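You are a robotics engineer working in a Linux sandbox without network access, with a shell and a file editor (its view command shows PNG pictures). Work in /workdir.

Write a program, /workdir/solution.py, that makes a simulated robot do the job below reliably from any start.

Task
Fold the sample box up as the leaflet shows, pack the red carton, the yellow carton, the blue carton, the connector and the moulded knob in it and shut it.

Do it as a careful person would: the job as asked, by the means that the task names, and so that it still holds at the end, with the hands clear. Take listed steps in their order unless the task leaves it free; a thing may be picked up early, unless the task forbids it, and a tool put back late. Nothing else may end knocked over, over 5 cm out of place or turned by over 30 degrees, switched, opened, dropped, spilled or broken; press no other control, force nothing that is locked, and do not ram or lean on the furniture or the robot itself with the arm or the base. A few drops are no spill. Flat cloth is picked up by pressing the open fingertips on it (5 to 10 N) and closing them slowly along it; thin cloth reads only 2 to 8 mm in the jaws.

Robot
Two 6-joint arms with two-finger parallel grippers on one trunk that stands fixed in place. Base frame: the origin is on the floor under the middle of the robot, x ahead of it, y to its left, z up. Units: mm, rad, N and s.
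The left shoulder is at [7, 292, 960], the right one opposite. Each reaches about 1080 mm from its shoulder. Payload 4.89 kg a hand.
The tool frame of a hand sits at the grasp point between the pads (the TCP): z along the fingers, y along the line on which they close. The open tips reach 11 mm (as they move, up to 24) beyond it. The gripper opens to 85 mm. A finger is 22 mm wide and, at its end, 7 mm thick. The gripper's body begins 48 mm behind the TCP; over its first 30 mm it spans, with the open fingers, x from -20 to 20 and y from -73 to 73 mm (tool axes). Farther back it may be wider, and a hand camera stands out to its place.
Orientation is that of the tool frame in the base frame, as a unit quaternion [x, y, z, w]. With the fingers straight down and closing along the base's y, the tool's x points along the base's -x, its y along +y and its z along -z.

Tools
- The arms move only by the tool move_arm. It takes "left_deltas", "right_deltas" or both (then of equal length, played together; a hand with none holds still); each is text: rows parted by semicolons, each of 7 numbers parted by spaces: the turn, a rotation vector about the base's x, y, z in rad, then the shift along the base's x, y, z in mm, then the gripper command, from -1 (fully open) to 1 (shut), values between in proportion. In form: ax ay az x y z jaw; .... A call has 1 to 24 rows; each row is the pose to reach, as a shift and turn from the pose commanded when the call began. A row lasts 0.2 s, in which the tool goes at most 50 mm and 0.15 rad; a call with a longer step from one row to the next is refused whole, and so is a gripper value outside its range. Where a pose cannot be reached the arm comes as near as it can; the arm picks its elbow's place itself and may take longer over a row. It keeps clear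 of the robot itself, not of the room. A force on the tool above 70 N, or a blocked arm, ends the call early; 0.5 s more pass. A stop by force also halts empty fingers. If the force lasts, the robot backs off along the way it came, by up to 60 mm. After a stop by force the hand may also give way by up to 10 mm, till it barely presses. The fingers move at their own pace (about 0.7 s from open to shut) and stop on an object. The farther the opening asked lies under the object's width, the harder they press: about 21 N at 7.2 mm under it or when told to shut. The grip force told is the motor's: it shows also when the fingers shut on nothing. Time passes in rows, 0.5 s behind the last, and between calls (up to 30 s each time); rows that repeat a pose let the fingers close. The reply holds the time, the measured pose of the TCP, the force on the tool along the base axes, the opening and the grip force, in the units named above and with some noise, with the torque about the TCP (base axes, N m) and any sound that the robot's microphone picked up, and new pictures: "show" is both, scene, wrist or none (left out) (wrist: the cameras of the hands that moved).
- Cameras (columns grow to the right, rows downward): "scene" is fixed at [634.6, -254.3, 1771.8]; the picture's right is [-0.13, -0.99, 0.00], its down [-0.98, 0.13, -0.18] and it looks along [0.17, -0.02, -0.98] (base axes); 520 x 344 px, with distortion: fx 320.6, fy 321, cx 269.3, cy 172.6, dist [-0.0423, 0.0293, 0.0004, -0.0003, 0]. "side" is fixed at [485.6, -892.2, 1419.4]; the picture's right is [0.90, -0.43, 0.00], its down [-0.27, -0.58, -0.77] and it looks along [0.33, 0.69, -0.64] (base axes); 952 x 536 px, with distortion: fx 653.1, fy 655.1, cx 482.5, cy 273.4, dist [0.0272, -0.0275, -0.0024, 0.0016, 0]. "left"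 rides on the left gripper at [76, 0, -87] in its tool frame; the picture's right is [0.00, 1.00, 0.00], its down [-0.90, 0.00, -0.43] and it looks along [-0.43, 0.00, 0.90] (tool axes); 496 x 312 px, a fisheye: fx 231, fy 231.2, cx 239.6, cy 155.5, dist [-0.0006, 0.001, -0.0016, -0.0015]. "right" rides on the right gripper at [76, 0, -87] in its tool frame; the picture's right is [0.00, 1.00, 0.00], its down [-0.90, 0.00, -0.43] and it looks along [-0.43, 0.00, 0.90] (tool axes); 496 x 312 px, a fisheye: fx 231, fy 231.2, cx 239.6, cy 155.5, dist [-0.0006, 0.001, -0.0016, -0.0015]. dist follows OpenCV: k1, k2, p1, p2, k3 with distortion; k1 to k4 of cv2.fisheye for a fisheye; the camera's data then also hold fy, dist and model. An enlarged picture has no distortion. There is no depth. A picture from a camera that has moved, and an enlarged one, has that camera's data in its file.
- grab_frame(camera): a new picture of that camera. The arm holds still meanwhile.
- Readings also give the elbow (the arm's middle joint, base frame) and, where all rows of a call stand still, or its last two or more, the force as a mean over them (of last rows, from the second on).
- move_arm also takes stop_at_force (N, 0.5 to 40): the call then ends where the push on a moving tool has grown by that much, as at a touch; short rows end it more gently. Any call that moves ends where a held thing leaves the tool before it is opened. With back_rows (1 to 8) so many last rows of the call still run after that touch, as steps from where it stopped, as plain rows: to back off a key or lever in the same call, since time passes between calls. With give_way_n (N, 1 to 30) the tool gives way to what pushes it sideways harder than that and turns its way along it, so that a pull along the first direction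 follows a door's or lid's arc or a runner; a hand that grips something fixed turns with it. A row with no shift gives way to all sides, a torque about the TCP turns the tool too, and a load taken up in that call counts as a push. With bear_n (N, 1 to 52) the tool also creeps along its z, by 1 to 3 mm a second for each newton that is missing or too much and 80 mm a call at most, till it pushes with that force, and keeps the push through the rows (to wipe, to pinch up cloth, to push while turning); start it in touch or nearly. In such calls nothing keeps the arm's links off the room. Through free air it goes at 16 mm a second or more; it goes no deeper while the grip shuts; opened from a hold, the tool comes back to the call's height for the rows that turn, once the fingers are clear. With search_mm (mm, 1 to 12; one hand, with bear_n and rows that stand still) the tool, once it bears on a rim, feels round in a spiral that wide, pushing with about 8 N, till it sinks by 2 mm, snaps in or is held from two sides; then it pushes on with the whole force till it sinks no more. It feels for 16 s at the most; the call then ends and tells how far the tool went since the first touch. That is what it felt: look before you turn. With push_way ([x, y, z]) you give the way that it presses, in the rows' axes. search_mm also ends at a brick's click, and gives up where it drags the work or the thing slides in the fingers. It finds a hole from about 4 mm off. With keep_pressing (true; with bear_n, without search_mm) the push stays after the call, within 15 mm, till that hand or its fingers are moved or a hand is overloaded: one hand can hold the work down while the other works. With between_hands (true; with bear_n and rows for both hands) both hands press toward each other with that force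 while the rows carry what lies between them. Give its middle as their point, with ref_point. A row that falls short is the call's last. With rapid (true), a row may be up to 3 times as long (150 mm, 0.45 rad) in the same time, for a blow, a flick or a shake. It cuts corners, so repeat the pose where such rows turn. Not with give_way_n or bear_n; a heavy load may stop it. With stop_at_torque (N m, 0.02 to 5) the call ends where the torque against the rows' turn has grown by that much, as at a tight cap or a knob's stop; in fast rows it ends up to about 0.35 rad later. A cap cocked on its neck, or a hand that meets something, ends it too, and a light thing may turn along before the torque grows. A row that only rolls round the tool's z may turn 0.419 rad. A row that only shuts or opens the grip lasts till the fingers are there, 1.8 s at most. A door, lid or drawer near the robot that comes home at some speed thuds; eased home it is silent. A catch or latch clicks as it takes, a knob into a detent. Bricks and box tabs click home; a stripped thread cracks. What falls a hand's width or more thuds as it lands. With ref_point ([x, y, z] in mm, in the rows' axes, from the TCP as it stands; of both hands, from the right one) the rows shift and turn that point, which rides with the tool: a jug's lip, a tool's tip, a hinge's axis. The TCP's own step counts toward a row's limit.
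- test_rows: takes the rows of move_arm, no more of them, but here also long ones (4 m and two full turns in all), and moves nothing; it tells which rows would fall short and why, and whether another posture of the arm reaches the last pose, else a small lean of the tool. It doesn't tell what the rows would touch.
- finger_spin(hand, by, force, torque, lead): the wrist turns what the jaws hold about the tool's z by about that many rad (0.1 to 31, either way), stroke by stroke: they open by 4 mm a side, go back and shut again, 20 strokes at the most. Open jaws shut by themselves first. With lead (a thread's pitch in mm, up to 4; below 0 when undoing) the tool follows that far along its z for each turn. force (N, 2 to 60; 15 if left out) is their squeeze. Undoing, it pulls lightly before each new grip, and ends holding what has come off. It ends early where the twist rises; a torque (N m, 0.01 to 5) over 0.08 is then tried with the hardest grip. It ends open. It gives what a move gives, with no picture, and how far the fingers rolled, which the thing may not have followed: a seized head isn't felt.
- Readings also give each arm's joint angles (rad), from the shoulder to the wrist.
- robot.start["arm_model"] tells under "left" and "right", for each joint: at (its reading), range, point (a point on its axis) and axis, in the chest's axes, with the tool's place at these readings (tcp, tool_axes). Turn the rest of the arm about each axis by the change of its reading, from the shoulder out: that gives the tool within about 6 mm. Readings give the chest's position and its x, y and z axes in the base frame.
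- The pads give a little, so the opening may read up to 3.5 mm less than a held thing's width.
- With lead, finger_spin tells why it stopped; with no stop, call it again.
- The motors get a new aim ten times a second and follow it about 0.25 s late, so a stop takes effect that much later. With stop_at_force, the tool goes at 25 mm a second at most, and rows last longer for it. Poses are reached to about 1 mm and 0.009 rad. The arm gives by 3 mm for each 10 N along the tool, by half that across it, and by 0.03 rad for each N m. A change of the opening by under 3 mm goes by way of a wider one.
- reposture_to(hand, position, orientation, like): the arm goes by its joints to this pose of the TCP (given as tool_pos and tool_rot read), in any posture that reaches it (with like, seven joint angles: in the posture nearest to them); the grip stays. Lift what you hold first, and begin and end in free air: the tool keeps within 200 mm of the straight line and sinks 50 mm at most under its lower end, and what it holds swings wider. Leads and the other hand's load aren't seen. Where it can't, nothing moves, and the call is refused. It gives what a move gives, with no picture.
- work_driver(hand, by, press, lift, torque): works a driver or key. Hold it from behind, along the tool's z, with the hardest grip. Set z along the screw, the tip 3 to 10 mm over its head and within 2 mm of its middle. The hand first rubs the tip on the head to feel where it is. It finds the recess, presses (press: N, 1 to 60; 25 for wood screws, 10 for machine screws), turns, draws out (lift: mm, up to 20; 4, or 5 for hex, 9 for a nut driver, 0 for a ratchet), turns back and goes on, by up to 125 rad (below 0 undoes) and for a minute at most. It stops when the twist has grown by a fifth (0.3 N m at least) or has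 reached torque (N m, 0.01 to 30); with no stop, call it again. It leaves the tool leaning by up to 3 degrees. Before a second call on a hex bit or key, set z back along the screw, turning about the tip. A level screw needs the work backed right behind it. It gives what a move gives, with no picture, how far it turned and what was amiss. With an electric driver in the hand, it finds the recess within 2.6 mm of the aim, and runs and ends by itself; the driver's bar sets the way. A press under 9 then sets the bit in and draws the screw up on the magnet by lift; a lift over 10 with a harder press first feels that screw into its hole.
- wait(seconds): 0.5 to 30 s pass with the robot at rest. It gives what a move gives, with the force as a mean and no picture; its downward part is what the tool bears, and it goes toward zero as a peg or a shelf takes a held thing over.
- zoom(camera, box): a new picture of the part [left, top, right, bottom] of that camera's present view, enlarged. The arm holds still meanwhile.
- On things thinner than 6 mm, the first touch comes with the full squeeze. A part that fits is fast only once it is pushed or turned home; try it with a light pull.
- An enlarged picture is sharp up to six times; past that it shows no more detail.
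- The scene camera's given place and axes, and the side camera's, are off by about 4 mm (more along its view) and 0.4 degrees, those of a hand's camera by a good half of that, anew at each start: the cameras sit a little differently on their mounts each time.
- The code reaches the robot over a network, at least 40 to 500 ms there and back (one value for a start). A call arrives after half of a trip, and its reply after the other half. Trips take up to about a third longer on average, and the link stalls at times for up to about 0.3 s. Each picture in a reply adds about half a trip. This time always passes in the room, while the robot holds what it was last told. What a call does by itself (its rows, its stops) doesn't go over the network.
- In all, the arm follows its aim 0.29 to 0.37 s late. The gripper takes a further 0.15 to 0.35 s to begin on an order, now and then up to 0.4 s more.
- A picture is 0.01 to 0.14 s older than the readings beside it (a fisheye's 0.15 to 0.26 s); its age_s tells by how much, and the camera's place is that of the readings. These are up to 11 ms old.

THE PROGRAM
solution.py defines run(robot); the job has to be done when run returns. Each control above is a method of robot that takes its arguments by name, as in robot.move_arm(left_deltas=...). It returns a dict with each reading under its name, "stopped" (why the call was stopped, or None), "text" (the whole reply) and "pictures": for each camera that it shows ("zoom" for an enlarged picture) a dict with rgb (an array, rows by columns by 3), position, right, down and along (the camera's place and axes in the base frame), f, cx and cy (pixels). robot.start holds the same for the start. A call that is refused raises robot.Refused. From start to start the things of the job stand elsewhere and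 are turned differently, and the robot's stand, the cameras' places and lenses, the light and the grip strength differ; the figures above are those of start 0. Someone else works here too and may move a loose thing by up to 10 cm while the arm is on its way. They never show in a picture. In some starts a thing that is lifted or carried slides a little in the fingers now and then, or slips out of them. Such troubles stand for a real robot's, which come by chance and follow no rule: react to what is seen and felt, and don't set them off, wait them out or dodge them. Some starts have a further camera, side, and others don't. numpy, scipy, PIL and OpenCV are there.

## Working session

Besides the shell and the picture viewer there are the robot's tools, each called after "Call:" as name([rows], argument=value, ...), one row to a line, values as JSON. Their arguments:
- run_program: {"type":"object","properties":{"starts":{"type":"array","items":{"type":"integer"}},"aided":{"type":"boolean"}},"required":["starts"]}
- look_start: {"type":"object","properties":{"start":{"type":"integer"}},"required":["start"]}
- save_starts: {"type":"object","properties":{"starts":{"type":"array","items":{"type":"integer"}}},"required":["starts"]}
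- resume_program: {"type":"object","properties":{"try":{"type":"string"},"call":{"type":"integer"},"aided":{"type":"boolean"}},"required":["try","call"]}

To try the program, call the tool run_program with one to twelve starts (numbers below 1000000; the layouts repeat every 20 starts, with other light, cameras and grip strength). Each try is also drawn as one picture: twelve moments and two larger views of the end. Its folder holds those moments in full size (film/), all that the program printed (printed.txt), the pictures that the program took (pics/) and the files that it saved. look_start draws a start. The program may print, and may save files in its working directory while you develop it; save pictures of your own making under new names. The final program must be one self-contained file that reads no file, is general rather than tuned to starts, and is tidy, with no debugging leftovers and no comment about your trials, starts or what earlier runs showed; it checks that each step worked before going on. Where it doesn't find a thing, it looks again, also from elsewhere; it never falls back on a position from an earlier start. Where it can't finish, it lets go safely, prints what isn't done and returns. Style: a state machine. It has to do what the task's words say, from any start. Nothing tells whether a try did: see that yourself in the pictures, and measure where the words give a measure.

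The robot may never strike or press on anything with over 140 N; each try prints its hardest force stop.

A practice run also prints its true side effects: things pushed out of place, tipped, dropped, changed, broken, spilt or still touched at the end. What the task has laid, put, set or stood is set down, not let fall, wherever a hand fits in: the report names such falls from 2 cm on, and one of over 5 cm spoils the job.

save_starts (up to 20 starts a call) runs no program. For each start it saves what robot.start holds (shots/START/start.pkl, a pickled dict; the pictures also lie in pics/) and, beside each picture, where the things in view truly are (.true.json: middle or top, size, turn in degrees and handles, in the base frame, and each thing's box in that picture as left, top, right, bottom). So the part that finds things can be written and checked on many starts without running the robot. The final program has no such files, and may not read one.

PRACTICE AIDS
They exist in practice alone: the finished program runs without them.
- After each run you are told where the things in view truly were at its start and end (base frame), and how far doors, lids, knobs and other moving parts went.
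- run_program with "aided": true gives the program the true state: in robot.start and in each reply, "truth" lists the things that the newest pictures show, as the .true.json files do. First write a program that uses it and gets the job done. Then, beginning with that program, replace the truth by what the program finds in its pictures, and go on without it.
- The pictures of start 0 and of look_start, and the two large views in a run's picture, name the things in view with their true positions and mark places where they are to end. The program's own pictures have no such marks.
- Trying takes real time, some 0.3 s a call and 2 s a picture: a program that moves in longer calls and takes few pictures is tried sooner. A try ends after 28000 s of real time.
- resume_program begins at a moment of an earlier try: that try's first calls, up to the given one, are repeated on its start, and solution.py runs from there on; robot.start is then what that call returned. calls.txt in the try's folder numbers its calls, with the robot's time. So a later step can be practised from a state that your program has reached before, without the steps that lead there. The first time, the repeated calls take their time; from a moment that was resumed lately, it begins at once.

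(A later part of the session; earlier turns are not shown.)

Call:
run_program(starts=[620,621,622,623,624,625,626,627,628,631,633,637], aided=true)

```text
start 620: the program ran to its end; ended at 1081 s after 392 calls; force stops 0; side effects: none; picture: runs/062_start620/film.png
truly, at the start (base frame, mm): sample box middle [735.0, -280.0, 741.0], turned -48.0 degrees; red carton middle [841.0, -471.0, 748.0], turned -70.0 degrees; sample box inside top [736.0, -279.0, 743.0], turned -48.0 degrees; yellow carton middle [671.0, -488.0, 748.0], turned -176.0 degrees; blue carton middle [935.0, -546.0, 748.0], turned 10.0 degrees; connector middle [775.0, 39.0, 748.0], turned 12.0 degrees; moulded knob middle [749.0, -26.0, 748.0], turned -133.0 degrees; sample box left side middle [663.0, -201.0, 741.0], turned to 0.0 degrees (shut 90.0, open 0.0); sample box left back ear middle [726.0, -145.0, 741.0], turned to 0.0 degrees (shut 90.0, open 0.0); sample box inner wall middle [637.0, -369.0, 741.0], turned to 0.0 degrees (shut 90.0, open 0.0); sample box wall top middle [654.0, -353.0, 741.0], turned to -0.0 degrees (shut 90.0, open 0.0); sample box left front ear middle [599.0, -259.0, 741.0], turned to -0.0 degrees (shut 90.0, open 0.0); sample box left lid wing middle [794.0, -96.0, 741.0], turned to 0.0 degrees (shut 90.0, open 0.0); sample box front wall middle [672.0, -337.0, 741.0], turned to -0.0 degrees (shut 90.0, open 0.0); sample box right front ear middle [743.0, -418.0, 741.0], turned to -0.0 degrees (shut 90.0, open 0.0); sample box back wall middle [798.0, -224.0, 741.0], turned to -0.0 degrees (shut 90.0, open 0.0)
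truly, at the end (base frame, mm): sample box middle [754.0, -165.0, 741.0], turned 88.0 degrees; red carton middle [736.0, -114.0, 751.0], turned -93.0 degrees; sample box inside top [752.0, -165.0, 743.0], turned 88.0 degrees; yellow carton middle [734.0, -157.0, 751.0], turned 87.0 degrees; blue carton middle [734.0, -214.0, 758.0], turned 88.0 degrees; connector middle [779.0, -138.0, 751.0], turned -91.0 degrees; moulded knob middle [778.0, -207.0, 751.0], turned -167.0 degrees; sample box left back ear middle [691.0, -227.0, 762.0], turned to 89.3 degrees (shut 90.0, open 0.0); sample box left lid wing middle [747.0, -247.0, 766.0], turned to 90.0 degrees (shut 90.0, open 0.0); sample box left side middle [751.0, -252.0, 762.0], turned to 89.8 degrees (shut 90.0, open 0.0); sample box back wall middle [689.0, -164.0, 762.0], turned to 87.0 degrees (shut 90.0, open 0.0)
truly, parts that move: sample box left side turns from 90 (shut) to 0 (open) degrees: 0 at the start, -0.1 to 138.1 on the way, 89.8 at the end; sample box left back ear turns from 90 (shut) to 0 (open) degrees: 0 at the start, -7.9 to 162.6 on the way, 89.3 at the end; sample box inner wall turns from 90 (shut) to 0 (open) degrees: 0 at the start, 0 to 109.7 on the way, 89.3 at the end; sample box wall top turns from 90 (shut) to 0 (open) degrees: -0 at the start, -0 to 92.5 on the way, 91.3 at the end; sample box left front ear turns from 90 (shut) to 0 (open) degrees: -0 at the start, -6.2 to 141.9 on the way, 89.5 at the end; sample box left lid wing turns from 90 (shut) to 0 (open) degrees: 0 at the start, 0 to 155.5 on the way, 90 at the end; sample box front wall turns from 90 (shut) to 0 (open) degrees: -0 at the start, -0.8 to 90.7 on the way, 89.3 at the end; sample box right front ear turns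 from 90 (shut) to 0 (open) degrees: -0 at the start, -12.6 to 138.3 on the way, 89.5 at the end
Trouble in packing the things: injected drop
Trouble in packing the things: stopped in row 1 (right hand): the held thing left the tool; the commanded pose is now the measured one
Trouble in packing the things: the red carton lay where the jaws could not take it
Trouble in packing the things: injected drop
Trouble in packing the things: injected drop
Trouble in packing the things: injected drop
Trouble in packing the things: the connector lay where the jaws could not take it
Trouble in packing the things: the connector lay where the jaws could not take it
Trouble in packing the things: the connector lay where the jaws could not take it
Trouble in packing the things: the connector does not lie as it seemed to
Trouble in packing the things: the connector lay where the jaws could not take it
Trouble in packing the things: injected drop
The box is folded, packed and shut.

start 621: the program ran to its end; ended at 1074 s after 334 calls; force stops 0; side effects: yellow carton was let fall 5 cm into its place; picture: runs/062_start621/film.png
truly, at the start (base frame, mm): sample box middle [752.0, -161.0, 741.0], turned -74.0 degrees; red carton middle [791.0, -348.0, 748.0], turned -130.0 degrees; sample box inside top [754.0, -160.0, 743.0], turned -74.0 degrees; yellow carton middle [705.0, -369.0, 748.0], turned -92.0 degrees; blue carton middle [871.0, -476.0, 748.0], turned -33.0 degrees; connector middle [639.0, 0.0, 748.0], turned -76.0 degrees; moulded knob middle [836.0, 57.0, 748.0], turned 107.0 degrees; sample box left front ear middle [639.0, -82.0, 741.0], turned to -0.0 degrees (shut 90.0, open 0.0); sample box left side middle [722.0, -58.0, 741.0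], turned to 0.0 degrees (shut 90.0, open 0.0); sample box left back ear middle [803.0, -35.0, 741.0], turned to 0.0 degrees (shut 90.0, open 0.0); sample box front wall middle [671.0, -184.0, 741.0], turned to -0.0 degrees (shut 90.0, open 0.0); sample box wall top middle [648.0, -191.0, 741.0], turned to -0.0 degrees (shut 90.0, open 0.0); sample box inner wall middle [625.0, -197.0, 741.0], turned to 0.0 degrees (shut 90.0, open 0.0); sample box left lid wing middle [885.0, -21.0, 741.0], turned to 0.0 degrees (shut 90.0, open 0.0); sample box back wall middle [834.0, -137.0, 741.0], turned to -0.0 degrees (shut 90.0, open 0.0); spacer sleeve middle [863.0, 264.0, 756.0], turned -90.0 degrees
truly, at the end (base frame, mm): sample box middle [758.0, -173.0, 741.0], turned 90.0 degrees; red carton middle [738.0, -122.0, 751.0], turned -90.0 degrees; sample box inside top [756.0, -173.0, 743.0], turned 90.0 degrees; yellow carton middle [738.0, -178.0, 751.0], turned -90.0 degrees; blue carton middle [738.0, -225.0, 751.0], turned 90.0 degrees; connector middle [781.0, -146.0, 751.0], turned 90.0 degrees; moulded knob middle [783.0, -214.0, 751.0], turned 78.0 degrees; sample box left back ear middle [696.0, -236.0, 762.0], turned to 89.3 degrees (shut 90.0, open 0.0)
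truly, parts that move: sample box left front ear turns from 90 (shut) to 0 (open) degrees: -0 at the start, -9.8 to 137.9 on the way, 89.5 at the end; sample box left side turns from 90 (shut) to 0 (open) degrees: 0 at the start, -0.1 to 138.9 on the way, 89.6 at the end; sample box left back ear turns from 90 (shut) to 0 (open) degrees: 0 at the start, -9.7 to 159.1 on the way, 89.3 at the end; sample box front wall turns from 90 (shut) to 0 (open) degrees: -0 at the start, -1.4 to 90.8 on the way, 89.3 at the end; sample box wall top turns from 90 (shut) to 0 (open) degrees: -0 at the start, -0 to 92.4 on the way, 91.4 at the end; sample box inner wall turns from 90 (shut) to 0 (open) degrees: 0 at the start, 0 to 109.2 on the way, 88.9 at the end; sample box left lid wing turns from 90 (shut) to 0 (open) degrees: 0 at the start, 0 to 150.4 on the way, 87.5 at the end; sample box back wall turns from 90 (shut) to 0 (open) degrees: -0 at the start, -0.2 to 90.7 on the way, 87 at the end
Trouble in packing the things: injected drop
Trouble in packing the things: the yellow carton is not in the jaws
Trouble in packing the things: injected drop
Trouble in packing the things: injected drop
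Trouble in packing the things: injected drop
Trouble in packing the things: the connector lay where the jaws could not take it
Trouble in packing the things: injected drop
The box is folded, packed and shut.

start 622: the program ran to its end; ended at 1464 s after 512 calls; force stops 0; side effects: connector was let fall 4 cm into its place; moulded knob was let fall 4 cm into its place; picture: runs/062_start622/film.png
truly, at the start (base frame, mm): sample box middle [653.0, 363.0, 741.0], turned -25.0 degrees; red carton middle [876.0, 150.0, 748.0], turned -112.0 degrees; sample box inside top [654.0, 365.0, 743.0], turned -25.0 degrees; yellow carton middle [916.0, 305.0, 748.0], turned -161.0 degrees; blue carton middle [834.0, 339.0, 748.0], turned 31.0 degrees; connector middle [505.0, 520.0, 748.0], turned -82.0 degrees; moulded knob middle [565.0, 614.0, 748.0], turned 91.0 degrees; sample box inner wall middle [598.0, 244.0, 741.0], turned to -0.0 degrees (shut 90.0, open 0.0); sample box wall top middle [608.0, 265.0, 741.0], turned to -0.0 degrees (shut 90.0, open 0.0); sample box left side middle [556.0, 409.0, 741.0], turned to 0.0 degrees (shut 90.0, open 0.0); sample box left front ear middle [520.0, 330.0, 741.0], turned to -0.0 degrees (shut 90.0, open 0.0); sample box front wall middle [618.0, 287.0, 741.0], turned to -0.0 degrees (shut 90.0, open 0.0); sample box left back ear middle [592.0, 485.0, 741.0], turned to 0.0 degrees (shut 90.0, open 0.0); sample box right front ear middle [714.0, 240.0, 741.0], turned to -0.0 degrees (shut 90.0, open 0.0); sample box left lid wing middle [636.0, 556.0, 741.0], turned to 0.0 degrees (shut 90.0, open 0.0); sample box back wall middle [689.0, 440.0, 741.0], turned to -0.0 degrees (shut 90.0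, open 0.0)
truly, at the end (base frame, mm): sample box middle [615.0, 339.0, 741.0], turned 107.0 degrees; red carton middle [613.0, 281.0, 751.0], turned -74.0 degrees; sample box inside top [614.0, 338.0, 743.0], turned 107.0 degrees; yellow carton middle [596.0, 335.0, 758.0], turned 105.0 degrees; blue carton middle [583.0, 383.0, 751.0], turned -73.0 degrees; connector middle [642.0, 342.0, 751.0], turned 138.0 degrees; moulded knob middle [627.0, 386.0, 751.0], turned 81.0 degrees; sample box right back ear middle [539.0, 382.0, 762.0], turned to 89.3 degrees (shut 90.0, open 0.0); sample box right lid wing middle [587.0, 417.0, 766.0], turned to 87.3 degrees (shut 90.0, open 0.0); sample box right side middle [590.0, 422.0, 762.0], turned to 89.6 degrees (shut 90.0, open 0.0); sample box back wall middle [553.0, 320.0, 762.0], turned to 87.0 degrees (shut 90.0, open 0.0); sample box lid middle [608.0, 337.0, 781.0], turned to 94.6 degrees (shut 90.0, open 0.0); sample box right front ear middle [656.0, 415.0, 762.0], turned to 89.5 degrees (shut 90.0, open 0.0); sample box wall top middle [674.0, 356.0, 782.0], turned to 90.9 degrees (shut 90.0, open 0.0); sample box left back ear middle [575.0, 261.0, 762.0], turned to 89.3 degrees (shut 90.0, open 0.0); sample box lid flap middle [666.0, 354.0, 763.0], turned to 83.1 degrees (shut 90.0, open 0.0)
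truly, parts that move: sample box inner wall turns from 90 (shut) to 0 (open) degrees: -0 at the start, -0 to 109.8 on the way, 89.6 at the end; sample box wall top turns from 90 (shut) to 0 (open) degrees: -0 at the start, -0.4 to 90.9 on the way, 90.9 at the end; sample box left side turns from 90 (shut) to 0 (open) degrees: 0 at the start, -0.1 to 138 on the way, 89.6 at the end; sample box left front ear turns from 90 (shut) to 0 (open) degrees: -0 at the start, -7.7 to 142.8 on the way, 89.5 at the end; sample box front wall turns from 90 (shut) to 0 (open) degrees: -0 at the start, -0.3 to 91 on the way, 89.3 at the end; sample box left back ear turns from 90 (shut) to 0 (open) degrees: 0 at the start, -7.7 to 159 on the way, 89.3 at the end; sample box right front ear turns from 90 (shut) to 0 (open) degrees: -0 at the start, -4.2 to 138 on the way, 89.5 at the end; sample box left lid wing turns from 90 (shut) to 0 (open) degrees: 0 at the start, 0 to 154.4 on the way, 89.1 at the end
Trouble in packing the things: injected drop
Trouble in packing the things: the yellow carton is not in the jaws
Trouble in packing the things: injected drop
Trouble in packing the things: injected drop
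Trouble in packing the things: the blue carton lay where the jaws could not take it
Trouble in packing the things: injected drop
Trouble in packing the things: the connector lay where the jaws could not take it
Trouble in packing the things: the connector lay where the jaws could not take it
Trouble in packing the things: the connector lay where the jaws could not take it
Trouble in packing the things: the connector lay where the jaws could not take it
Trouble in packing the things: the connector lay where the jaws could not take it
Trouble in packing the things: the connector lay where the jaws could not take it
Trouble in packing the things: the connector lay where the jaws could not take it
Trouble in packing the things: injected drop
Trouble in packing the things: the moulded knob lay where the jaws could not take it
Trouble in packing the things: the moulded knob lay where the jaws could not take it
Trouble in packing the things: the moulded knob lay where the jaws could not take it
Trouble in packing the things: the moulded knob lay where the jaws could not take it
Trouble in packing the things: the moulded knob lay where the jaws could not take it
Trouble in packing the things: the moulded knob lay where the jaws could not take it
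Trouble in packing the things: the moulded knob lay where the jaws could not take it
Trouble in packing the things: the moulded knob lay where the jaws could not take it
Trouble in packing the things: the moulded knob lay where the jaws could not take it
The box is folded, packed and shut.

start 623: the program ran to its end; ended at 1004 s after 358 calls; force stops 0; side effects: none; picture: runs/062_start623/film.png
truly, at the start (base frame, mm): sample box middle [717.0, -214.0, 741.0], turned -106.0 degrees; red carton middle [642.0, -416.0, 748.0], turned -159.0 degrees; sample box inside top [719.0, -215.0, 743.0], turned -106.0 degrees; yellow carton middle [781.0, -428.0, 748.0], turned 6.0 degrees; blue carton middle [956.0, -425.0, 748.0], turned -113.0 degrees; connector middle [716.0, 45.0, 748.0], turned -91.0 degrees; moulded knob middle [855.0, 23.0, 748.0], turned -172.0 degrees; sample box left front ear middle [663.0, -88.0, 741.0], turned to -0.0 degrees (shut 90.0, open 0.0); sample box left side middle [746.0, -111.0, 741.0], turned to 0.0 degrees (shut 90.0, open 0.0); sample box inner wall middle [590.0, -179.0, 741.0], turned to -0.0 degrees (shut 90.0, open 0.0); sample box wall top middle [613.0, -185.0, 741.0], turned to -0.0 degrees (shut 90.0, open 0.0); sample box front wall middle [636.0, -191.0, 741.0], turned to -0.0 degrees (shut 90.0, open 0.0); sample box right side middle [689.0, -318.0, 741.0], turned to 0.0 degrees (shut 90.0, open 0.0); sample box right front ear middle [605.0, -294.0, 741.0], turned to -0.0 degrees (shut 90.0, open 0.0); sample box left back ear middle [827.0, -134.0, 741.0], turned to 0.0 degrees (shut 90.0, open 0.0); sample box right back ear middle [770.0, -340.0, 741.0], turned to 0.0 degrees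 (shut 90.0, open 0.0)
truly, at the end (base frame, mm): sample box middle [757.0, -170.0, 741.0], turned 89.0 degrees; red carton middle [738.0, -119.0, 751.0], turned -92.0 degrees; sample box inside top [755.0, -170.0, 743.0], turned 89.0 degrees; yellow carton middle [740.0, -170.0, 751.0], turned 90.0 degrees; blue carton middle [738.0, -219.0, 751.0], turned 88.0 degrees; connector middle [783.0, -140.0, 751.0], turned -91.0 degrees; moulded knob middle [783.0, -210.0, 751.0], turned 154.0 degrees; sample box left back ear middle [696.0, -233.0, 762.0], turned to 89.6 degrees (shut 90.0, open 0.0); sample box left lid wing middle [751.0, -252.0, 764.0], turned to 90.6 degrees (shut 90.0, open 0.0); sample box left side middle [756.0, -257.0, 762.0], turned to 89.7 degrees (shut 90.0, open 0.0)
truly, parts that move: sample box left front ear turns from 90 (shut) to 0 (open) degrees: -0 at the start, -11.5 to 139.4 on the way, 89.5 at the end; sample box left side turns from 90 (shut) to 0 (open) degrees: 0 at the start, -0.2 to 139.7 on the way, 89.7 at the end; sample box inner wall turns from 90 (shut) to 0 (open) degrees: -0 at the start, -0 to 109.8 on the way, 90.6 at the end; sample box wall top turns from 90 (shut) to 0 (open) degrees: -0 at the start, -0 to 91.2 on the way, 90 at the end; sample box front wall turns from 90 (shut) to 0 (open) degrees: -0 at the start, -0.1 to 90.9 on the way, 89.4 at the end; sample box right side turns from 90 (shut) to 0 (open) degrees: 0 at the start, -0.1 to 139.5 on the way, 89.7 at the end; sample box right front ear turns from 90 (shut) to 0 (open) degrees: -0 at the start, -11 to 142.2 on the way, 89.5 at the end; sample box left back ear turns from 90 (shut) to 0 (open) degrees: 0 at the start, -11.5 to 161.3 on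 the way, 89.6 at the end
Trouble in packing the things: injected drop
Trouble in packing the things: injected drop
Trouble in packing the things: the yellow carton lay where the jaws could not take it
Trouble in packing the things: the yellow carton lay where the jaws could not take it
Trouble in packing the things: injected drop
Trouble in packing the things: the blue carton lay where the jaws could not take it
Trouble in packing the things: injected drop
Trouble in packing the things: the connector lay where the jaws could not take it
Trouble in packing the things: injected drop
The box is folded, packed and shut.

start 624: the program ran to its end; ended at 1274 s after 462 calls; force stops 1, the hardest at 70 N; side effects: moulded knob was let fall 5 cm into its place; picture: runs/062_start624/film.png
truly, at the start (base frame, mm): sample box middle [773.0, -259.0, 741.0], turned -107.0 degrees; red carton middle [696.0, -574.0, 748.0], turned -166.0 degrees; sample box inside top [774.0, -260.0, 743.0], turned -107.0 degrees; yellow carton middle [949.0, -558.0, 748.0], turned 15.0 degrees; blue carton middle [838.0, -489.0, 748.0], turned 67.0 degrees; connector middle [886.0, -7.0, 748.0], turned -174.0 degrees; moulded knob middle [679.0, -46.0, 748.0], turned 88.0 degrees; sample box left front ear middle [722.0, -131.0, 741.0], turned to -0.0 degrees (shut 90.0, open 0.0); sample box inner wall middle [647.0, -219.0, 741.0], turned to 0.0 degrees (shut 90.0, open 0.0); sample box wall top middle [669.0, -226.0, 741.0], turned to -0.0 degrees (shut 90.0, open 0.0); sample box front wall middle [692.0, -234.0, 741.0], turned to -0.0 degrees (shut 90.0, open 0.0); sample box left side middle [805.0, -157.0, 741.0], turned to 0.0 degrees (shut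 90.0, open 0.0); sample box right front ear middle [658.0, -335.0, 741.0], turned to -0.0 degrees (shut 90.0, open 0.0); black thumb nut middle [812.0, 214.0, 754.0], turned -180.0 degrees; spacer sleeve middle [863.0, 164.0, 756.0], turned -90.0 degrees
truly, at the end (base frame, mm): sample box middle [664.0, -216.0, 741.0], turned 91.0 degrees; red carton middle [644.0, -171.0, 751.0], turned -88.0 degrees; sample box inside top [663.0, -216.0, 743.0], turned 91.0 degrees; yellow carton middle [644.0, -225.0, 751.0], turned 92.0 degrees; blue carton middle [653.0, -270.0, 751.0], turned 90.0 degrees; connector middle [685.0, -187.0, 751.0], turned -88.0 degrees; moulded knob middle [698.0, -261.0, 751.0], turned 65.0 degrees; sample box wall top middle [725.0, -214.0, 783.0], turned to 83.0 degrees (shut 90.0, open 0.0); sample box right front ear middle [724.0, -153.0, 762.0], turned to 89.5 degrees (shut 90.0, open 0.0); sample box left front ear middle [727.0, -276.0, 762.0], turned to 89.5 degrees (shut 90.0, open 0.0); sample box right side middle [662.0, -129.0, 762.0], turned to 89.0 degrees (shut 90.0, open 0.0); sample box left side middle [666.0, -303.0, 762.0], turned to 88.9 degrees (shut 90.0, open 0.0); sample box inner wall middle [721.0, -214.0, 763.0], turned to 96.0 degrees (shut 90.0, open 0.0); sample box front wall middle [729.0, -214.0, 762.0], turned to 89.3 degrees (shut 90.0, open 0.0); sample box left back ear middle [607.0, -281.0, 762.0], turned to 93.8 degrees (shut 90.0, open 0.0); sample box right back ear middle [603.0, -154.0, 762.0], turned to 92.4 degrees (shut 90.0, open 0.0)
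truly, parts that move: sample box left front ear turns from 90 (shut) to 0 (open) degrees: -0 at the start, -5.3 to 142.7 on the way, 89.5 at the end; sample box inner wall turns from 90 (shut) to 0 (open) degrees: 0 at the start, 0 to 109.4 on the way, 96 at the end; sample box wall top turns from 90 (shut) to 0 (open) degrees: -0 at the start, -0 to 89.9 on the way, 83 at the end; sample box front wall turns from 90 (shut) to 0 (open) degrees: -0 at the start, -0 to 91.5 on the way, 89.3 at the end; sample box left side turns from 90 (shut) to 0 (open) degrees: 0 at the start, -0.2 to 137.3 on the way, 88.9 at the end; sample box right front ear turns from 90 (shut) to 0 (open) degrees: -0 at the start, -11.3 to 138.7 on the way, 89.5 at the end; sample box back wall turns from 90 (shut) to 0 (open) degrees: -0 at the start, -0.2 to 81.5 on the way, 36.4 at the end; sample box right side turns from 90 (shut) to 0 (open) degrees: 0 at the start, 0 to 139.7 on the way, 89 at the end
Trouble in packing the things: injected drop
Trouble in packing the things: the red carton lay where the jaws could not take it
Trouble in packing the things: the red carton lay where the jaws could not take it
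Trouble in packing the things: the red carton lay where the jaws could not take it
Trouble in packing the things: the red carton lay where the jaws could not take it
Trouble in packing the things: the red carton lay where the jaws could not take it
Trouble in packing the things: the red carton lay where the jaws could not take it
Trouble in packing the things: the red carton lay where the jaws could not take it
Trouble in packing the things: stopped in row 4 (right hand): the force on the tool passed its limit at 70 N (the readings are from after the stop); the commanded pose is now the measured one
Trouble in packing the things: the red carton lay where the jaws could not take it
Trouble in packing the things: the red carton lay where the jaws could not take it
Trouble in packing the things: the red carton lay where the jaws could not take it
Trouble in packing the things: injected drop
Trouble in packing the things: the yellow carton lay where the jaws could not take it
Trouble in packing the things: injected drop
Trouble in packing the things: the blue carton lay where the jaws could not take it
Trouble in packing the things: the blue carton lay where the jaws could not take it
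Trouble in packing the things: the blue carton lay where the jaws could not take it
Trouble in packing the things: injected drop
Trouble in packing the things: the connector lay where the jaws could not take it
Trouble in packing the things: injected drop
Trouble in packing the things: the moulded knob lay where the jaws could not take it
Trouble in packing the things: the moulded knob lay where the jaws could not take it
Not done: packing the things, shutting the lid, pressing the front wall down.

start 625: the program ran to its end; ended at 1147 s after 426 calls; force stops 0; side effects: none; picture: runs/062_start625/film.png
truly, at the start (base frame, mm): sample box middle [744.0, -167.0, 741.0], turned -65.0 degrees; red carton middle [838.0, -485.0, 748.0], turned 11.0 degrees; sample box inside top [746.0, -166.0, 743.0], turned -65.0 degrees; yellow carton middle [968.0, -483.0, 748.0], turned -162.0 degrees; blue carton middle [689.0, -434.0, 748.0], turned -20.0 degrees; connector middle [722.0, 81.0, 748.0], turned 4.0 degrees; moulded knob middle [682.0, 30.0, 748.0], turned -99.0 degrees; sample box left front ear middle [621.0, -106.0, 741.0], turned to -0.0 degrees (shut 90.0, open 0.0); sample box left side middle [700.0, -69.0, 741.0], turned to 0.0 degrees (shut 90.0, open 0.0); sample box left back ear middle [776.0, -35.0, 741.0], turned to 0.0 degrees (shut 90.0, open 0.0); sample box inner wall middle [624.0, -222.0, 741.0], turned to 0.0 degrees (shut 90.0, open 0.0); sample box wall top middle [646.0, -212.0, 741.0], turned to -0.0 degrees (shut 90.0, open 0.0); sample box right front ear middle [710.0, -300.0, 741.0], turned to -0.0 degrees (shut 90.0, open 0.0); sample box front wall middle [667.0, -202.0, 741.0], turned to -0.0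 degrees (shut 90.0, open 0.0); sample box left lid wing middle [855.0, -9.0, 741.0], turned to 0.0 degrees (shut 90.0, open 0.0); sample box back wall middle [821.0, -131.0, 741.0], turned to -0.0 degrees (shut 90.0, open 0.0)
truly, at the end (base frame, mm): sample box middle [758.0, -173.0, 741.0], turned 89.0 degrees; red carton middle [739.0, -121.0, 751.0], turned -90.0 degrees; sample box inside top [757.0, -173.0, 743.0], turned 89.0 degrees; yellow carton middle [732.0, -168.0, 751.0], turned -105.0 degrees; blue carton middle [738.0, -222.0, 751.0], turned -90.0 degrees; connector middle [783.0, -145.0, 751.0], turned 89.0 degrees; moulded knob middle [780.0, -212.0, 751.0], turned 164.0 degrees; sample box left back ear middle [697.0, -235.0, 762.0], turned to 89.3 degrees (shut 90.0, open 0.0); sample box left lid wing middle [752.0, -254.0, 765.0], turned to 90.9 degrees (shut 90.0, open 0.0); sample box back wall middle [693.0, -172.0, 762.0], turned to 87.0 degrees (shut 90.0, open 0.0); sample box left side middle [757.0, -259.0, 762.0], turned to 89.5 degrees (shut 90.0, open 0.0); sample box lid middle [751.0, -173.0, 781.0], turned to 94.7 degrees (shut 90.0, open 0.0)
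truly, parts that move: sample box left front ear turns from 90 (shut) to 0 (open) degrees: -0 at the start, -4.2 to 142 on the way, 89.5 at the end; sample box left side turns from 90 (shut) to 0 (open) degrees: 0 at the start, -0.1 to 136.4 on the way, 89.5 at the end; sample box left back ear turns from 90 (shut) to 0 (open) degrees: 0 at the start, -4.2 to 158.5 on the way, 89.3 at the end; sample box inner wall turns from 90 (shut) to 0 (open) degrees: 0 at the start, 0 to 122.2 on the way, 91.6 at the end; sample box wall top turns from 90 (shut) to 0 (open) degrees: -0 at the start, -0 to 89.7 on the way, 89 at the end; sample box right front ear turns from 90 (shut) to 0 (open) degrees: -0 at the start, -7.5 to 139.9 on the way, 89.5 at the end; sample box front wall turns from 90 (shut) to 0 (open) degrees: -0 at the start, -0.1 to 91.3 on the way, 89.4 at the end; sample box left lid wing turns from 90 (shut) to 0 (open) degrees: 0 at the start, 0 to 158.1 on the way, 90.9 at the end
Trouble in packing the things: injected drop
Trouble in packing the things: the red carton lay where the jaws could not take it
Trouble in packing the things: injected drop
Trouble in packing the things: injected drop
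Trouble in packing the things: the blue carton lay where the jaws could not take it
Trouble in packing the things: the blue carton lay where the jaws could not take it
Trouble in packing the things: the blue carton lay where the jaws could not take it
Trouble in packing the things: the blue carton lay where the jaws could not take it
Trouble in packing the things: the blue carton lay where the jaws could not take it
Trouble in packing the things: injected drop
Trouble in packing the things: the connector lay where the jaws could not take it
Trouble in packing the things: the connector lay where the jaws could not take it
Trouble in packing the things: the yellow carton lay where the jaws could not take it
Trouble in packing the things: the connector lay where the jaws could not take it
Trouble in packing the things: injected drop
The box is folded, packed and shut.

start 626: the program ran to its end; ended at 1016 s after 354 calls; force stops 0; side effects: none; picture: runs/062_start626/film.png
truly, at the start (base frame, mm): sample box middle [764.0, -194.0, 741.0], turned -113.0 degrees; red carton middle [712.0, -459.0, 748.0], turned 6.0 degrees; sample box inside top [766.0, -195.0, 743.0], turned -113.0 degrees; yellow carton middle [814.0, -401.0, 748.0], turned -164.0 degrees; blue carton middle [951.0, -470.0, 748.0], turned -27.0 degrees; connector middle [730.0, 29.0, 748.0], turned 31.0 degrees; moulded knob middle [851.0, 14.0, 748.0], turned -86.0 degrees; sample box right front ear middle [643.0, -259.0, 741.0], turned to -0.0 degrees (shut 90.0, open 0.0); sample box left front ear middle [727.0, -62.0, 741.0], turned to -0.0 degrees (shut 90.0, open 0.0); sample box inner wall middle [642.0, -142.0, 741.0], turned to 0.0 degrees (shut 90.0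, open 0.0); sample box right side middle [722.0, -293.0, 741.0], turned to 0.0 degrees (shut 90.0, open 0.0); sample box wall top middle [664.0, -152.0, 741.0], turned to -0.0 degrees (shut 90.0, open 0.0); sample box front wall middle [686.0, -161.0, 741.0], turned to -0.0 degrees (shut 90.0, open 0.0); sample box left side middle [806.0, -96.0, 741.0], turned to 0.0 degrees (shut 90.0, open 0.0); black thumb nut middle [812.0, 314.0, 754.0], turned -180.0 degrees; sample box right back ear middle [799.0, -326.0, 741.0], turned to 0.0 degrees (shut 90.0, open 0.0)
truly, at the end (base frame, mm): sample box middle [761.0, -172.0, 741.0], turned 90.0 degrees; red carton middle [739.0, -123.0, 751.0], turned 89.0 degrees; sample box inside top [759.0, -172.0, 743.0], turned 90.0 degrees; yellow carton middle [741.0, -175.0, 751.0], turned -90.0 degrees; blue carton middle [740.0, -224.0, 751.0], turned 89.0 degrees; connector middle [783.0, -142.0, 751.0], turned -89.0 degrees; moulded knob middle [784.0, -210.0, 751.0], turned -110.0 degrees; sample box left back ear middle [699.0, -235.0, 762.0], turned to 89.3 degrees (shut 90.0, open 0.0); sample box back wall middle [695.0, -172.0, 762.0], turned to 87.0 degrees (shut 90.0, open 0.0); sample box left lid wing middle [755.0, -254.0, 765.0], turned to 90.2 degrees (shut 90.0, open 0.0); sample box left side middle [760.0, -259.0, 762.0], turned to 89.5 degrees (shut 90.0, open 0.0); sample box lid middle [754.0, -172.0, 780.0], turned to 95.0 degrees (shut 90.0, open 0.0)
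truly, parts that move: sample box right front ear turns from 90 (shut) to 0 (open) degrees: -0 at the start, -9 to 140 on the way, 89.5 at the end; sample box left front ear turns from 90 (shut) to 0 (open) degrees: -0 at the start, -10.7 to 141.3 on the way, 89.5 at the end; sample box inner wall turns from 90 (shut) to 0 (open) degrees: 0 at the start, 0 to 113.6 on the way, 89.9 at the end; sample box right side turns from 90 (shut) to 0 (open) degrees: 0 at the start, -0.1 to 138.6 on the way, 89.5 at the end; sample box wall top turns from 90 (shut) to 0 (open) degrees: -0 at the start, -0 to 90.7 on the way, 90.7 at the end; sample box front wall turns from 90 (shut) to 0 (open) degrees: -0 at the start, -0.1 to 91.5 on the way, 89.3 at the end; sample box left side turns from 90 (shut) to 0 (open) degrees: 0 at the start, -0.2 to 139.3 on the way, 89.5 at the end; sample box right back ear turns from 90 (shut) to 0 (open) degrees: 0 at the start, -9 to 159.5 on the way, 89.3 at the end
Trouble in packing the things: injected drop
Trouble in packing the things: injected drop
Trouble in packing the things: the yellow carton lay where the jaws could not take it
Trouble in packing the things: injected drop
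Trouble in packing the things: injected drop
Trouble in packing the things: the connector lay where the jaws could not take it
Trouble in packing the things: the moulded knob is not in the jaws
Trouble in packing the things: injected drop
Trouble in packing the things: the moulded knob lay where the jaws could not take it
The box is folded, packed and shut.

start 627: the program ran to its end; ended at 945 s after 325 calls; force stops 0; side effects: moulded knob was let fall 5 cm into its place; picture: runs/062_start627/film.png
truly, at the start (base frame, mm): sample box middle [756.0, -293.0, 741.0], turned -61.0 degrees; red carton middle [835.0, -491.0, 748.0], turned -43.0 degrees; sample box inside top [758.0, -292.0, 743.0], turned -61.0 degrees; yellow carton middle [653.0, -489.0, 748.0], turned -42.0 degrees; blue carton middle [896.0, -422.0, 748.0], turned 158.0 degrees; connector middle [829.0, 10.0, 748.0], turned 12.0 degrees; moulded knob middle [869.0, -42.0, 748.0], turned 153.0 degrees; sample box inner wall middle [641.0, -357.0, 741.0], turned to 0.0 degrees (shut 90.0, open 0.0); sample box wall top middle [661.0, -345.0, 741.0], turned to -0.0 degrees (shut 90.0, open 0.0); sample box front wall middle [682.0, -334.0, 741.0], turned to -0.0 degrees (shut 90.0, open 0.0); sample box right front ear middle [733.0, -428.0, 741.0], turned to -0.0 degrees (shut 90.0, open 0.0); sample box left front ear middle [629.0, -241.0, 741.0], turned to -0.0 degrees (shut 90.0, open 0.0); sample box right side middle [808.0, -386.0, 741.0], turned to 0.0 degrees (shut 90.0, open 0.0); sample box left side middle [705.0, -199.0, 741.0], turned to 0.0 degrees (shut 90.0, open 0.0)
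truly, at the end (base frame, mm): sample box middle [755.0, -170.0, 741.0], turned 90.0 degrees; red carton middle [737.0, -120.0, 751.0], turned -91.0 degrees; sample box inside top [754.0, -170.0, 743.0], turned 90.0 degrees; yellow carton middle [736.0, -171.0, 751.0], turned 90.0 degrees; blue carton middle [738.0, -218.0, 751.0], turned -91.0 degrees; connector middle [782.0, -141.0, 752.0], turned 91.0 degrees; moulded knob middle [781.0, -210.0, 751.0], turned 117.0 degrees; sample box left back ear middle [694.0, -232.0, 762.0], turned to 89.3 degrees (shut 90.0, open 0.0); sample box left lid wing middle [750.0, -251.0, 767.0], turned to 92.4 degrees (shut 90.0, open 0.0); sample box left side middle [755.0, -256.0, 762.0], turned to 89.6 degrees (shut 90.0, open 0.0); sample box back wall middle [690.0, -169.0, 762.0], turned to 86.9 degrees (shut 90.0, open 0.0)
truly, parts that move: sample box inner wall turns from 90 (shut) to 0 (open) degrees: 0 at the start, 0 to 109.7 on the way, 88.9 at the end; sample box wall top turns from 90 (shut) to 0 (open) degrees: -0 at the start, -0 to 92.9 on the way, 91.2 at the end; sample box front wall turns from 90 (shut) to 0 (open) degrees: -0 at the start, -0.1 to 91.2 on the way, 89.3 at the end; sample box right front ear turns from 90 (shut) to 0 (open) degrees: -0 at the start, -10.1 to 139.6 on the way, 89.5 at the end; sample box left front ear turns from 90 (shut) to 0 (open) degrees: -0 at the start, -0.3 to 145.3 on the way, 89.5 at the end; sample box right side turns from 90 (shut) to 0 (open) degrees: 0 at the start, -0.1 to 139.1 on the way, 89.6 at the end; sample box left side turns from 90 (shut) to 0 (open) degrees: 0 at the start, -0.2 to 134.3 on the way, 89.6 at the end; sample box back wall turns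 from 90 (shut) to 0 (open) degrees: -0 at the start, -0.2 to 90.7 on the way, 86.9 at the end
Trouble in packing the things: injected drop
Trouble in packing the things: the red carton lay where the jaws could not take it
Trouble in packing the things: injected drop
Trouble in packing the things: injected drop
Trouble in packing the things: injected drop
Trouble in packing the things: the connector lay where the jaws could not take it
Trouble in packing the things: injected drop
The box is folded, packed and shut.

start 628: the program ran to its end; ended at 1102 s after 366 calls; force stops 0; side effects: none; picture: runs/062_start628/film.png
truly, at the start (base frame, mm): sample box middle [744.0, -184.0, 741.0], turned -94.0 degrees; red carton middle [942.0, -517.0, 748.0], turned -93.0 degrees; sample box inside top [745.0, -184.0, 743.0], turned -94.0 degrees; yellow carton middle [650.0, -349.0, 748.0], turned -66.0 degrees; blue carton middle [853.0, -366.0, 748.0], turned -17.0 degrees; connector middle [943.0, -33.0, 748.0], turned 5.0 degrees; moulded knob middle [761.0, 34.0, 748.0], turned 83.0 degrees; sample box left front ear middle [665.0, -71.0, 741.0], turned to -0.0 degrees (shut 90.0, open 0.0); sample box left side middle [752.0, -77.0, 741.0], turned to 0.0 degrees (shut 90.0, open 0.0); sample box inner wall middle [612.0, -174.0, 741.0], turned to 0.0 degrees (shut 90.0, open 0.0); sample box wall top middle [635.0, -176.0, 741.0], turned to -0.0 degrees (shut 90.0, open 0.0); sample box front wall middle [659.0, -178.0, 741.0], turned to -0.0 degrees (shut 90.0, open 0.0); sample box right front ear middle [650.0, -284.0, 741.0], turned to -0.0 degrees (shut 90.0, open 0.0); sample box left back ear middle [835.0, -84.0, 741.0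], turned to 0.0 degrees (shut 90.0, open 0.0); sample box right side middle [736.0, -291.0, 741.0], turned to 0.0 degrees (shut 90.0, open 0.0); sample box back wall middle [828.0, -190.0, 741.0], turned to -0.0 degrees (shut 90.0, open 0.0)
truly, at the end (base frame, mm): sample box middle [754.0, -170.0, 741.0], turned 90.0 degrees; red carton middle [734.0, -116.0, 751.0], turned 90.0 degrees; sample box inside top [753.0, -170.0, 743.0], turned 90.0 degrees; yellow carton middle [736.0, -163.0, 751.0], turned -92.0 degrees; blue carton middle [735.0, -219.0, 751.0], turned -87.0 degrees; connector middle [776.0, -141.0, 752.0], turned 90.0 degrees; moulded knob middle [777.0, -210.0, 751.0], turned 55.0 degrees; sample box left back ear middle [693.0, -233.0, 762.0], turned to 89.3 degrees (shut 90.0, open 0.0); sample box left lid wing middle [749.0, -252.0, 766.0], turned to 89.6 degrees (shut 90.0, open 0.0); sample box back wall middle [689.0, -169.0, 762.0], turned to 87.0 degrees (shut 90.0, open 0.0); sample box left side middle [754.0, -256.0, 762.0], turned to 89.5 degrees (shut 90.0, open 0.0); sample box lid middle [747.0, -170.0, 781.0], turned to 94.2 degrees (shut 90.0, open 0.0); sample box right back ear middle [694.0, -106.0, 762.0], turned to 89.3 degrees (shut 90.0, open 0.0); sample box left front ear middle [815.0, -231.0, 762.0], turned to 89.5 degrees (shut 90.0, open 0.0)
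truly, parts that move: sample box left front ear turns from 90 (shut) to 0 (open) degrees: -0 at the start, -4.2 to 139.4 on the way, 89.5 at the end; sample box left side turns from 90 (shut) to 0 (open) degrees: 0 at the start, -0.2 to 136.1 on the way, 89.5 at the end; sample box inner wall turns from 90 (shut) to 0 (open) degrees: 0 at the start, 0 to 109.2 on the way, 90.5 at the end; sample box wall top turns from 90 (shut) to 0 (open) degrees: -0 at the start, -0 to 90.5 on the way, 90.2 at the end; sample box front wall turns from 90 (shut) to 0 (open) degrees: -0 at the start, -0.5 to 91.5 on the way, 89.3 at the end; sample box right front ear turns from 90 (shut) to 0 (open) degrees: -0 at the start, -9.1 to 139.7 on the way, 89.5 at the end; sample box left back ear turns from 90 (shut) to 0 (open) degrees: 0 at the start, -4.2 to 157.8 on the way, 89.3 at the end; sample box right side turns from 90 (shut) to 0 (open) degrees: 0 at the start, 0 to 138.6 on the way, 89.5 at the end
Trouble in packing the things: injected drop
Trouble in packing the things: injected drop
Trouble in packing the things: the yellow carton lay where the jaws could not take it
Trouble in packing the things: injected drop
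Trouble in packing the things: the blue carton lay where the jaws could not take it
Trouble in packing the things: injected drop
Trouble in packing the things: the connector lay where the jaws could not take it
Trouble in packing the things: the connector lay where the jaws could not take it
Trouble in packing the things: injected drop
Trouble in packing the things: the moulded knob lay where the jaws could not take it
The box is folded, packed and shut.

start 631: the program ran to its end; ended at 1311 s after 462 calls; force stops 0; side effects: blue carton was let fall 4 cm into its place; picture: runs/062_start631/film.png
truly, at the start (base frame, mm): sample box middle [746.0, -198.0, 741.0], turned -105.0 degrees; red carton middle [849.0, -391.0, 748.0], turned -39.0 degrees; sample box inside top [748.0, -198.0, 743.0], turned -105.0 degrees; yellow carton middle [920.0, -407.0, 748.0], turned -94.0 degrees; blue carton middle [687.0, -492.0, 748.0], turned -179.0 degrees; connector middle [754.0, 22.0, 748.0], turned 46.0 degrees; moulded knob middle [666.0, 25.0, 748.0], turned 123.0 degrees; sample box right front ear middle [636.0, -280.0, 741.0], turned to -0.0 degrees (shut 90.0, open 0.0); sample box inner wall middle [619.0, -165.0, 741.0], turned to 0.0 degrees (shut 90.0, open 0.0); sample box wall top middle [641.0, -171.0, 741.0], turned to -0.0 degrees (shut 90.0, open 0.0); sample box right side middle [719.0, -302.0, 741.0], turned to 0.0 degrees (shut 90.0, open 0.0); sample box front wall middle [664.0, -177.0, 741.0], turned to -0.0 degrees (shut 90.0, open 0.0); sample box left front ear middle [690.0, -73.0, 741.0], turned to -0.0 degrees (shut 90.0, open 0.0); sample box left side middle [774.0, -94.0, 741.0], turned to 0.0 degrees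 (shut 90.0, open 0.0); sample box right back ear middle [801.0, -323.0, 741.0], turned to 0.0 degrees (shut 90.0, open 0.0); sample box back wall middle [828.0, -219.0, 741.0], turned to -0.0 degrees (shut 90.0, open 0.0)
truly, at the end (base frame, mm): sample box middle [758.0, -173.0, 741.0], turned 90.0 degrees; red carton middle [738.0, -125.0, 751.0], turned 89.0 degrees; sample box inside top [756.0, -173.0, 743.0], turned 90.0 degrees; yellow carton middle [740.0, -173.0, 751.0], turned -91.0 degrees; blue carton middle [739.0, -224.0, 751.0], turned -90.0 degrees; connector middle [783.0, -145.0, 752.0], turned -91.0 degrees; moulded knob middle [781.0, -213.0, 751.0], turned -103.0 degrees; sample box left back ear middle [697.0, -237.0, 762.0], turned to 89.3 degrees (shut 90.0, open 0.0); sample box back wall middle [693.0, -173.0, 762.0], turned to 86.9 degrees (shut 90.0, open 0.0); sample box left lid wing middle [753.0, -255.0, 766.0], turned to 91.1 degrees (shut 90.0, open 0.0); sample box left side middle [758.0, -260.0, 762.0], turned to 89.5 degrees (shut 90.0, open 0.0); sample box lid middle [751.0, -173.0, 782.0], turned to 93.9 degrees (shut 90.0, open 0.0); sample box right back ear middle [697.0, -110.0, 762.0], turned to 89.3 degrees (shut 90.0, open 0.0); sample box left front ear middle [819.0, -235.0, 762.0], turned to 89.5 degrees (shut 90.0, open 0.0); sample box wall top middle [819.0, -174.0, 783.0], turned to 89.7 degrees (shut 90.0, open 0.0); sample box lid flap middle [811.0, -174.0, 765.0], turned to 83.8 degrees (shut 90.0, open 0.0)
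truly, parts that move: sample box right front ear turns from 90 (shut) to 0 (open) degrees: -0 at the start, -11.3 to 137.6 on the way, 89.5 at the end; sample box inner wall turns from 90 (shut) to 0 (open) degrees: 0 at the start, 0 to 121.2 on the way, 90.9 at the end; sample box wall top turns from 90 (shut) to 0 (open) degrees: -0 at the start, -0.1 to 89.7 on the way, 89.7 at the end; sample box right side turns from 90 (shut) to 0 (open) degrees: 0 at the start, -0.1 to 139.7 on the way, 89.5 at the end; sample box front wall turns from 90 (shut) to 0 (open) degrees: -0 at the start, -0.1 to 91.6 on the way, 89.3 at the end; sample box left front ear turns from 90 (shut) to 0 (open) degrees: -0 at the start, -3.8 to 139.4 on the way, 89.5 at the end; sample box left side turns from 90 (shut) to 0 (open) degrees: 0 at the start, -0.2 to 136.1 on the way, 89.5 at the end; sample box right back ear turns from 90 (shut) to 0 (open) degrees: 0 at the start, -11.2 to 157 on the way, 89.3 at the end
Trouble in packing the things: injected drop
Trouble in packing the things: injected drop
Trouble in packing the things: injected drop
Trouble in packing the things: the blue carton lay where the jaws could not take it
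Trouble in packing the things: the blue carton lay where the jaws could not take it
Trouble in packing the things: the blue carton lay where the jaws could not take it
Trouble in packing the things: the blue carton lay where the jaws could not take it
Trouble in packing the things: injected drop
Trouble in packing the things: the connector lay where the jaws could not take it
Trouble in packing the things: injected drop
Trouble in packing the things: a finger has met something at the connector
Trouble in packing the things: the connector lay where the jaws could not take it
Trouble in packing the things: a finger has met something at the connector
Trouble in packing the things: the connector lay where the jaws could not take it
Trouble in packing the things: the moulded knob lay where the jaws could not take it
Trouble in packing the things: the moulded knob lay where the jaws could not take it
Trouble in packing the things: the moulded knob lay where the jaws could not take it
The box is folded, packed and shut.

start 633: the program ran to its end; ended at 1004 s after 374 calls; force stops 0; side effects: none; picture: runs/062_start633/film.png
truly, at the start (base frame, mm): sample box middle [741.0, -267.0, 741.0], turned -83.0 degrees; red carton middle [785.0, -448.0, 748.0], turned -39.0 degrees; sample box inside top [743.0, -267.0, 743.0], turned -83.0 degrees; yellow carton middle [858.0, -424.0, 748.0], turned 36.0 degrees; blue carton middle [965.0, -403.0, 748.0], turned -79.0 degrees; connector middle [730.0, -20.0, 748.0], turned 37.0 degrees; moulded knob middle [801.0, 35.0, 748.0], turned 103.0 degrees; sample box right front ear middle [669.0, -384.0, 741.0], turned to -0.0 degrees (shut 90.0, open 0.0); sample box inner wall middle [610.0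, -284.0, 741.0], turned to -0.0 degrees (shut 90.0, open 0.0); sample box wall top middle [634.0, -281.0, 741.0], turned to -0.0 degrees (shut 90.0, open 0.0); sample box front wall middle [657.0, -278.0, 741.0], turned to -0.0 degrees (shut 90.0, open 0.0); sample box right side middle [755.0, -374.0, 741.0], turned to 0.0 degrees (shut 90.0, open 0.0); sample box left front ear middle [642.0, -172.0, 741.0], turned to -0.0 degrees (shut 90.0, open 0.0); sample box left side middle [728.0, -161.0, 741.0], turned to 0.0 degrees (shut 90.0, open 0.0); sample box right back ear middle [838.0, -363.0, 741.0], turned to 0.0 degrees (shut 90.0, open 0.0); sample box back wall middle [825.0, -256.0, 741.0], turned to -0.0 degrees (shut 90.0, open 0.0)
truly, at the end (base frame, mm): sample box middle [758.0, -171.0, 741.0], turned 90.0 degrees; red carton middle [740.0, -122.0, 751.0], turned -90.0 degrees; sample box inside top [756.0, -171.0, 743.0], turned 90.0 degrees; yellow carton middle [738.0, -176.0, 751.0], turned 90.0 degrees; blue carton middle [736.0, -219.0, 751.0], turned -90.0 degrees; connector middle [781.0, -143.0, 751.0], turned 90.0 degrees; moulded knob middle [779.0, -211.0, 751.0], turned -120.0 degrees; sample box left back ear middle [697.0, -234.0, 762.0], turned to 89.3 degrees (shut 90.0, open 0.0); sample box left lid wing middle [752.0, -253.0, 765.0], turned to 88.4 degrees (shut 90.0, open 0.0); sample box left side middle [757.0, -257.0, 762.0], turned to 89.6 degrees (shut 90.0, open 0.0); sample box back wall middle [693.0, -170.0, 762.0], turned to 87.0 degrees (shut 90.0, open 0.0)
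truly, parts that move: sample box right front ear turns from 90 (shut) to 0 (open) degrees: -0 at the start, -5.7 to 139.1 on the way, 89.5 at the end; sample box inner wall turns from 90 (shut) to 0 (open) degrees: -0 at the start, -0 to 122.4 on the way, 90.9 at the end; sample box wall top turns from 90 (shut) to 0 (open) degrees: -0 at the start, -0 to 89.8 on the way, 89.8 at the end; sample box front wall turns from 90 (shut) to 0 (open) degrees: -0 at the start, -0.5 to 91.5 on the way, 89.4 at the end; sample box right side turns from 90 (shut) to 0 (open) degrees: 0 at the start, 0 to 137 on the way, 89.6 at the end; sample box left front ear turns from 90 (shut) to 0 (open) degrees: -0 at the start, -5.1 to 142.4 on the way, 89.5 at the end; sample box left side turns from 90 (shut) to 0 (open) degrees: 0 at the start, -0.2 to 136.7 on the way, 89.6 at the end; sample box right back ear turns from 90 (shut) to 0 (open) degrees: 0 at the start, -5.6 to 157.9 on the way, 89.3 at the end
Trouble in packing the things: the red carton is not in the jaws
Trouble in packing the things: injected drop
Trouble in packing the things: the red carton lay where the jaws could not take it
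Trouble in packing the things: injected drop
Trouble in packing the things: the yellow carton lay where the jaws could not take it
Trouble in packing the things: injected drop
Trouble in packing the things: the blue carton lay where the jaws could not take it
Trouble in packing the things: the blue carton lay where the jaws could not take it
Trouble in packing the things: injected drop
Trouble in packing the things: the connector lay where the jaws could not take it
Trouble in packing the things: injected drop
The box is folded, packed and shut.

start 637: the program ran to its end; ended at 849 s after 327 calls; force stops 0; side effects: none; picture: runs/062_start637/film.png
truly, at the start (base frame, mm): sample box middle [779.0, -194.0, 741.0], turned -98.0 degrees; red carton middle [966.0, -482.0, 748.0], turned 134.0 degrees; sample box inside top [781.0, -195.0, 743.0], turned -98.0 degrees; yellow carton middle [852.0, -368.0, 748.0], turned 16.0 degrees; blue carton middle [634.0, -397.0, 748.0], turned -112.0 degrees; connector middle [927.0, -49.0, 748.0], turned 100.0 degrees; moulded knob middle [857.0, -13.0, 748.0], turned -24.0 degrees; sample box left front ear middle [708.0, -76.0, 741.0], turned to -0.0 degrees (shut 90.0, open 0.0); sample box left side middle [794.0, -88.0, 741.0], turned to 0.0 degrees (shut 90.0, open 0.0); sample box right front ear middle [679.0, -288.0, 741.0], turned to -0.0 degrees (shut 90.0, open 0.0); sample box inner wall middle [648.0, -176.0, 741.0], turned to 0.0 degrees (shut 90.0, open 0.0); sample box wall top middle [672.0, -179.0, 741.0], turned to -0.0 degrees (shut 90.0, open 0.0); sample box front wall middle [695.0, -183.0, 741.0], turned to -0.0 degrees (shut 90.0, open 0.0); spacer sleeve middle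 [863.0, 264.0, 756.0], turned -90.0 degrees; black thumb nut middle [812.0, 314.0, 754.0], turned -180.0 degrees; sample box right side middle [764.0, -300.0, 741.0], turned to 0.0 degrees (shut 90.0, open 0.0)
truly, at the end (base frame, mm): sample box middle [760.0, -171.0, 741.0], turned 90.0 degrees; red carton middle [738.0, -121.0, 751.0], turned 90.0 degrees; sample box inside top [758.0, -171.0, 743.0], turned 90.0 degrees; yellow carton middle [741.0, -171.0, 751.0], turned 90.0 degrees; blue carton middle [739.0, -219.0, 751.0], turned -89.0 degrees; connector middle [783.0, -143.0, 751.0], turned -90.0 degrees; moulded knob middle [783.0, -211.0, 751.0], turned -177.0 degrees; sample box left back ear middle [699.0, -234.0, 762.0], turned to 89.3 degrees (shut 90.0, open 0.0); sample box left lid wing middle [755.0, -253.0, 767.0], turned to 89.2 degrees (shut 90.0, open 0.0); sample box left side middle [760.0, -257.0, 762.0], turned to 89.6 degrees (shut 90.0, open 0.0); sample box back wall middle [694.0, -171.0, 762.0], turned to 86.9 degrees (shut 90.0, open 0.0)
truly, parts that move: sample box left front ear turns from 90 (shut) to 0 (open) degrees: -0 at the start, -6.4 to 138.7 on the way, 89.5 at the end; sample box left side turns from 90 (shut) to 0 (open) degrees: 0 at the start, -0.1 to 137.3 on the way, 89.6 at the end; sample box right front ear turns from 90 (shut) to 0 (open) degrees: -0 at the start, -10.3 to 138.2 on the way, 89.5 at the end; sample box inner wall turns from 90 (shut) to 0 (open) degrees: 0 at the start, 0 to 123.2 on the way, 90.5 at the end; sample box wall top turns from 90 (shut) to 0 (open) degrees: -0 at the start, -0 to 90 on the way, 89.5 at the end; sample box front wall turns from 90 (shut) to 0 (open) degrees: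 -0 at the start, -0 to 91.6 on the way, 89.3 at the end; sample box right side turns from 90 (shut) to 0 (open) degrees: 0 at the start, 0 to 139.2 on the way, 89.6 at the end; sample box back wall turns from 90 (shut) to 0 (open) degrees: -0 at the start, -0.2 to 90.7 on the way, 86.9 at the end
Trouble in packing the things: injected drop
Trouble in packing the things: injected drop
Trouble in packing the things: injected drop
Trouble in packing the things: injected drop
Trouble in packing the things: the connector lay where the jaws could not take it
Trouble in packing the things: the connector lay where the jaws could not take it
Trouble in packing the things: injected drop
The box is folded, packed and shut.
```

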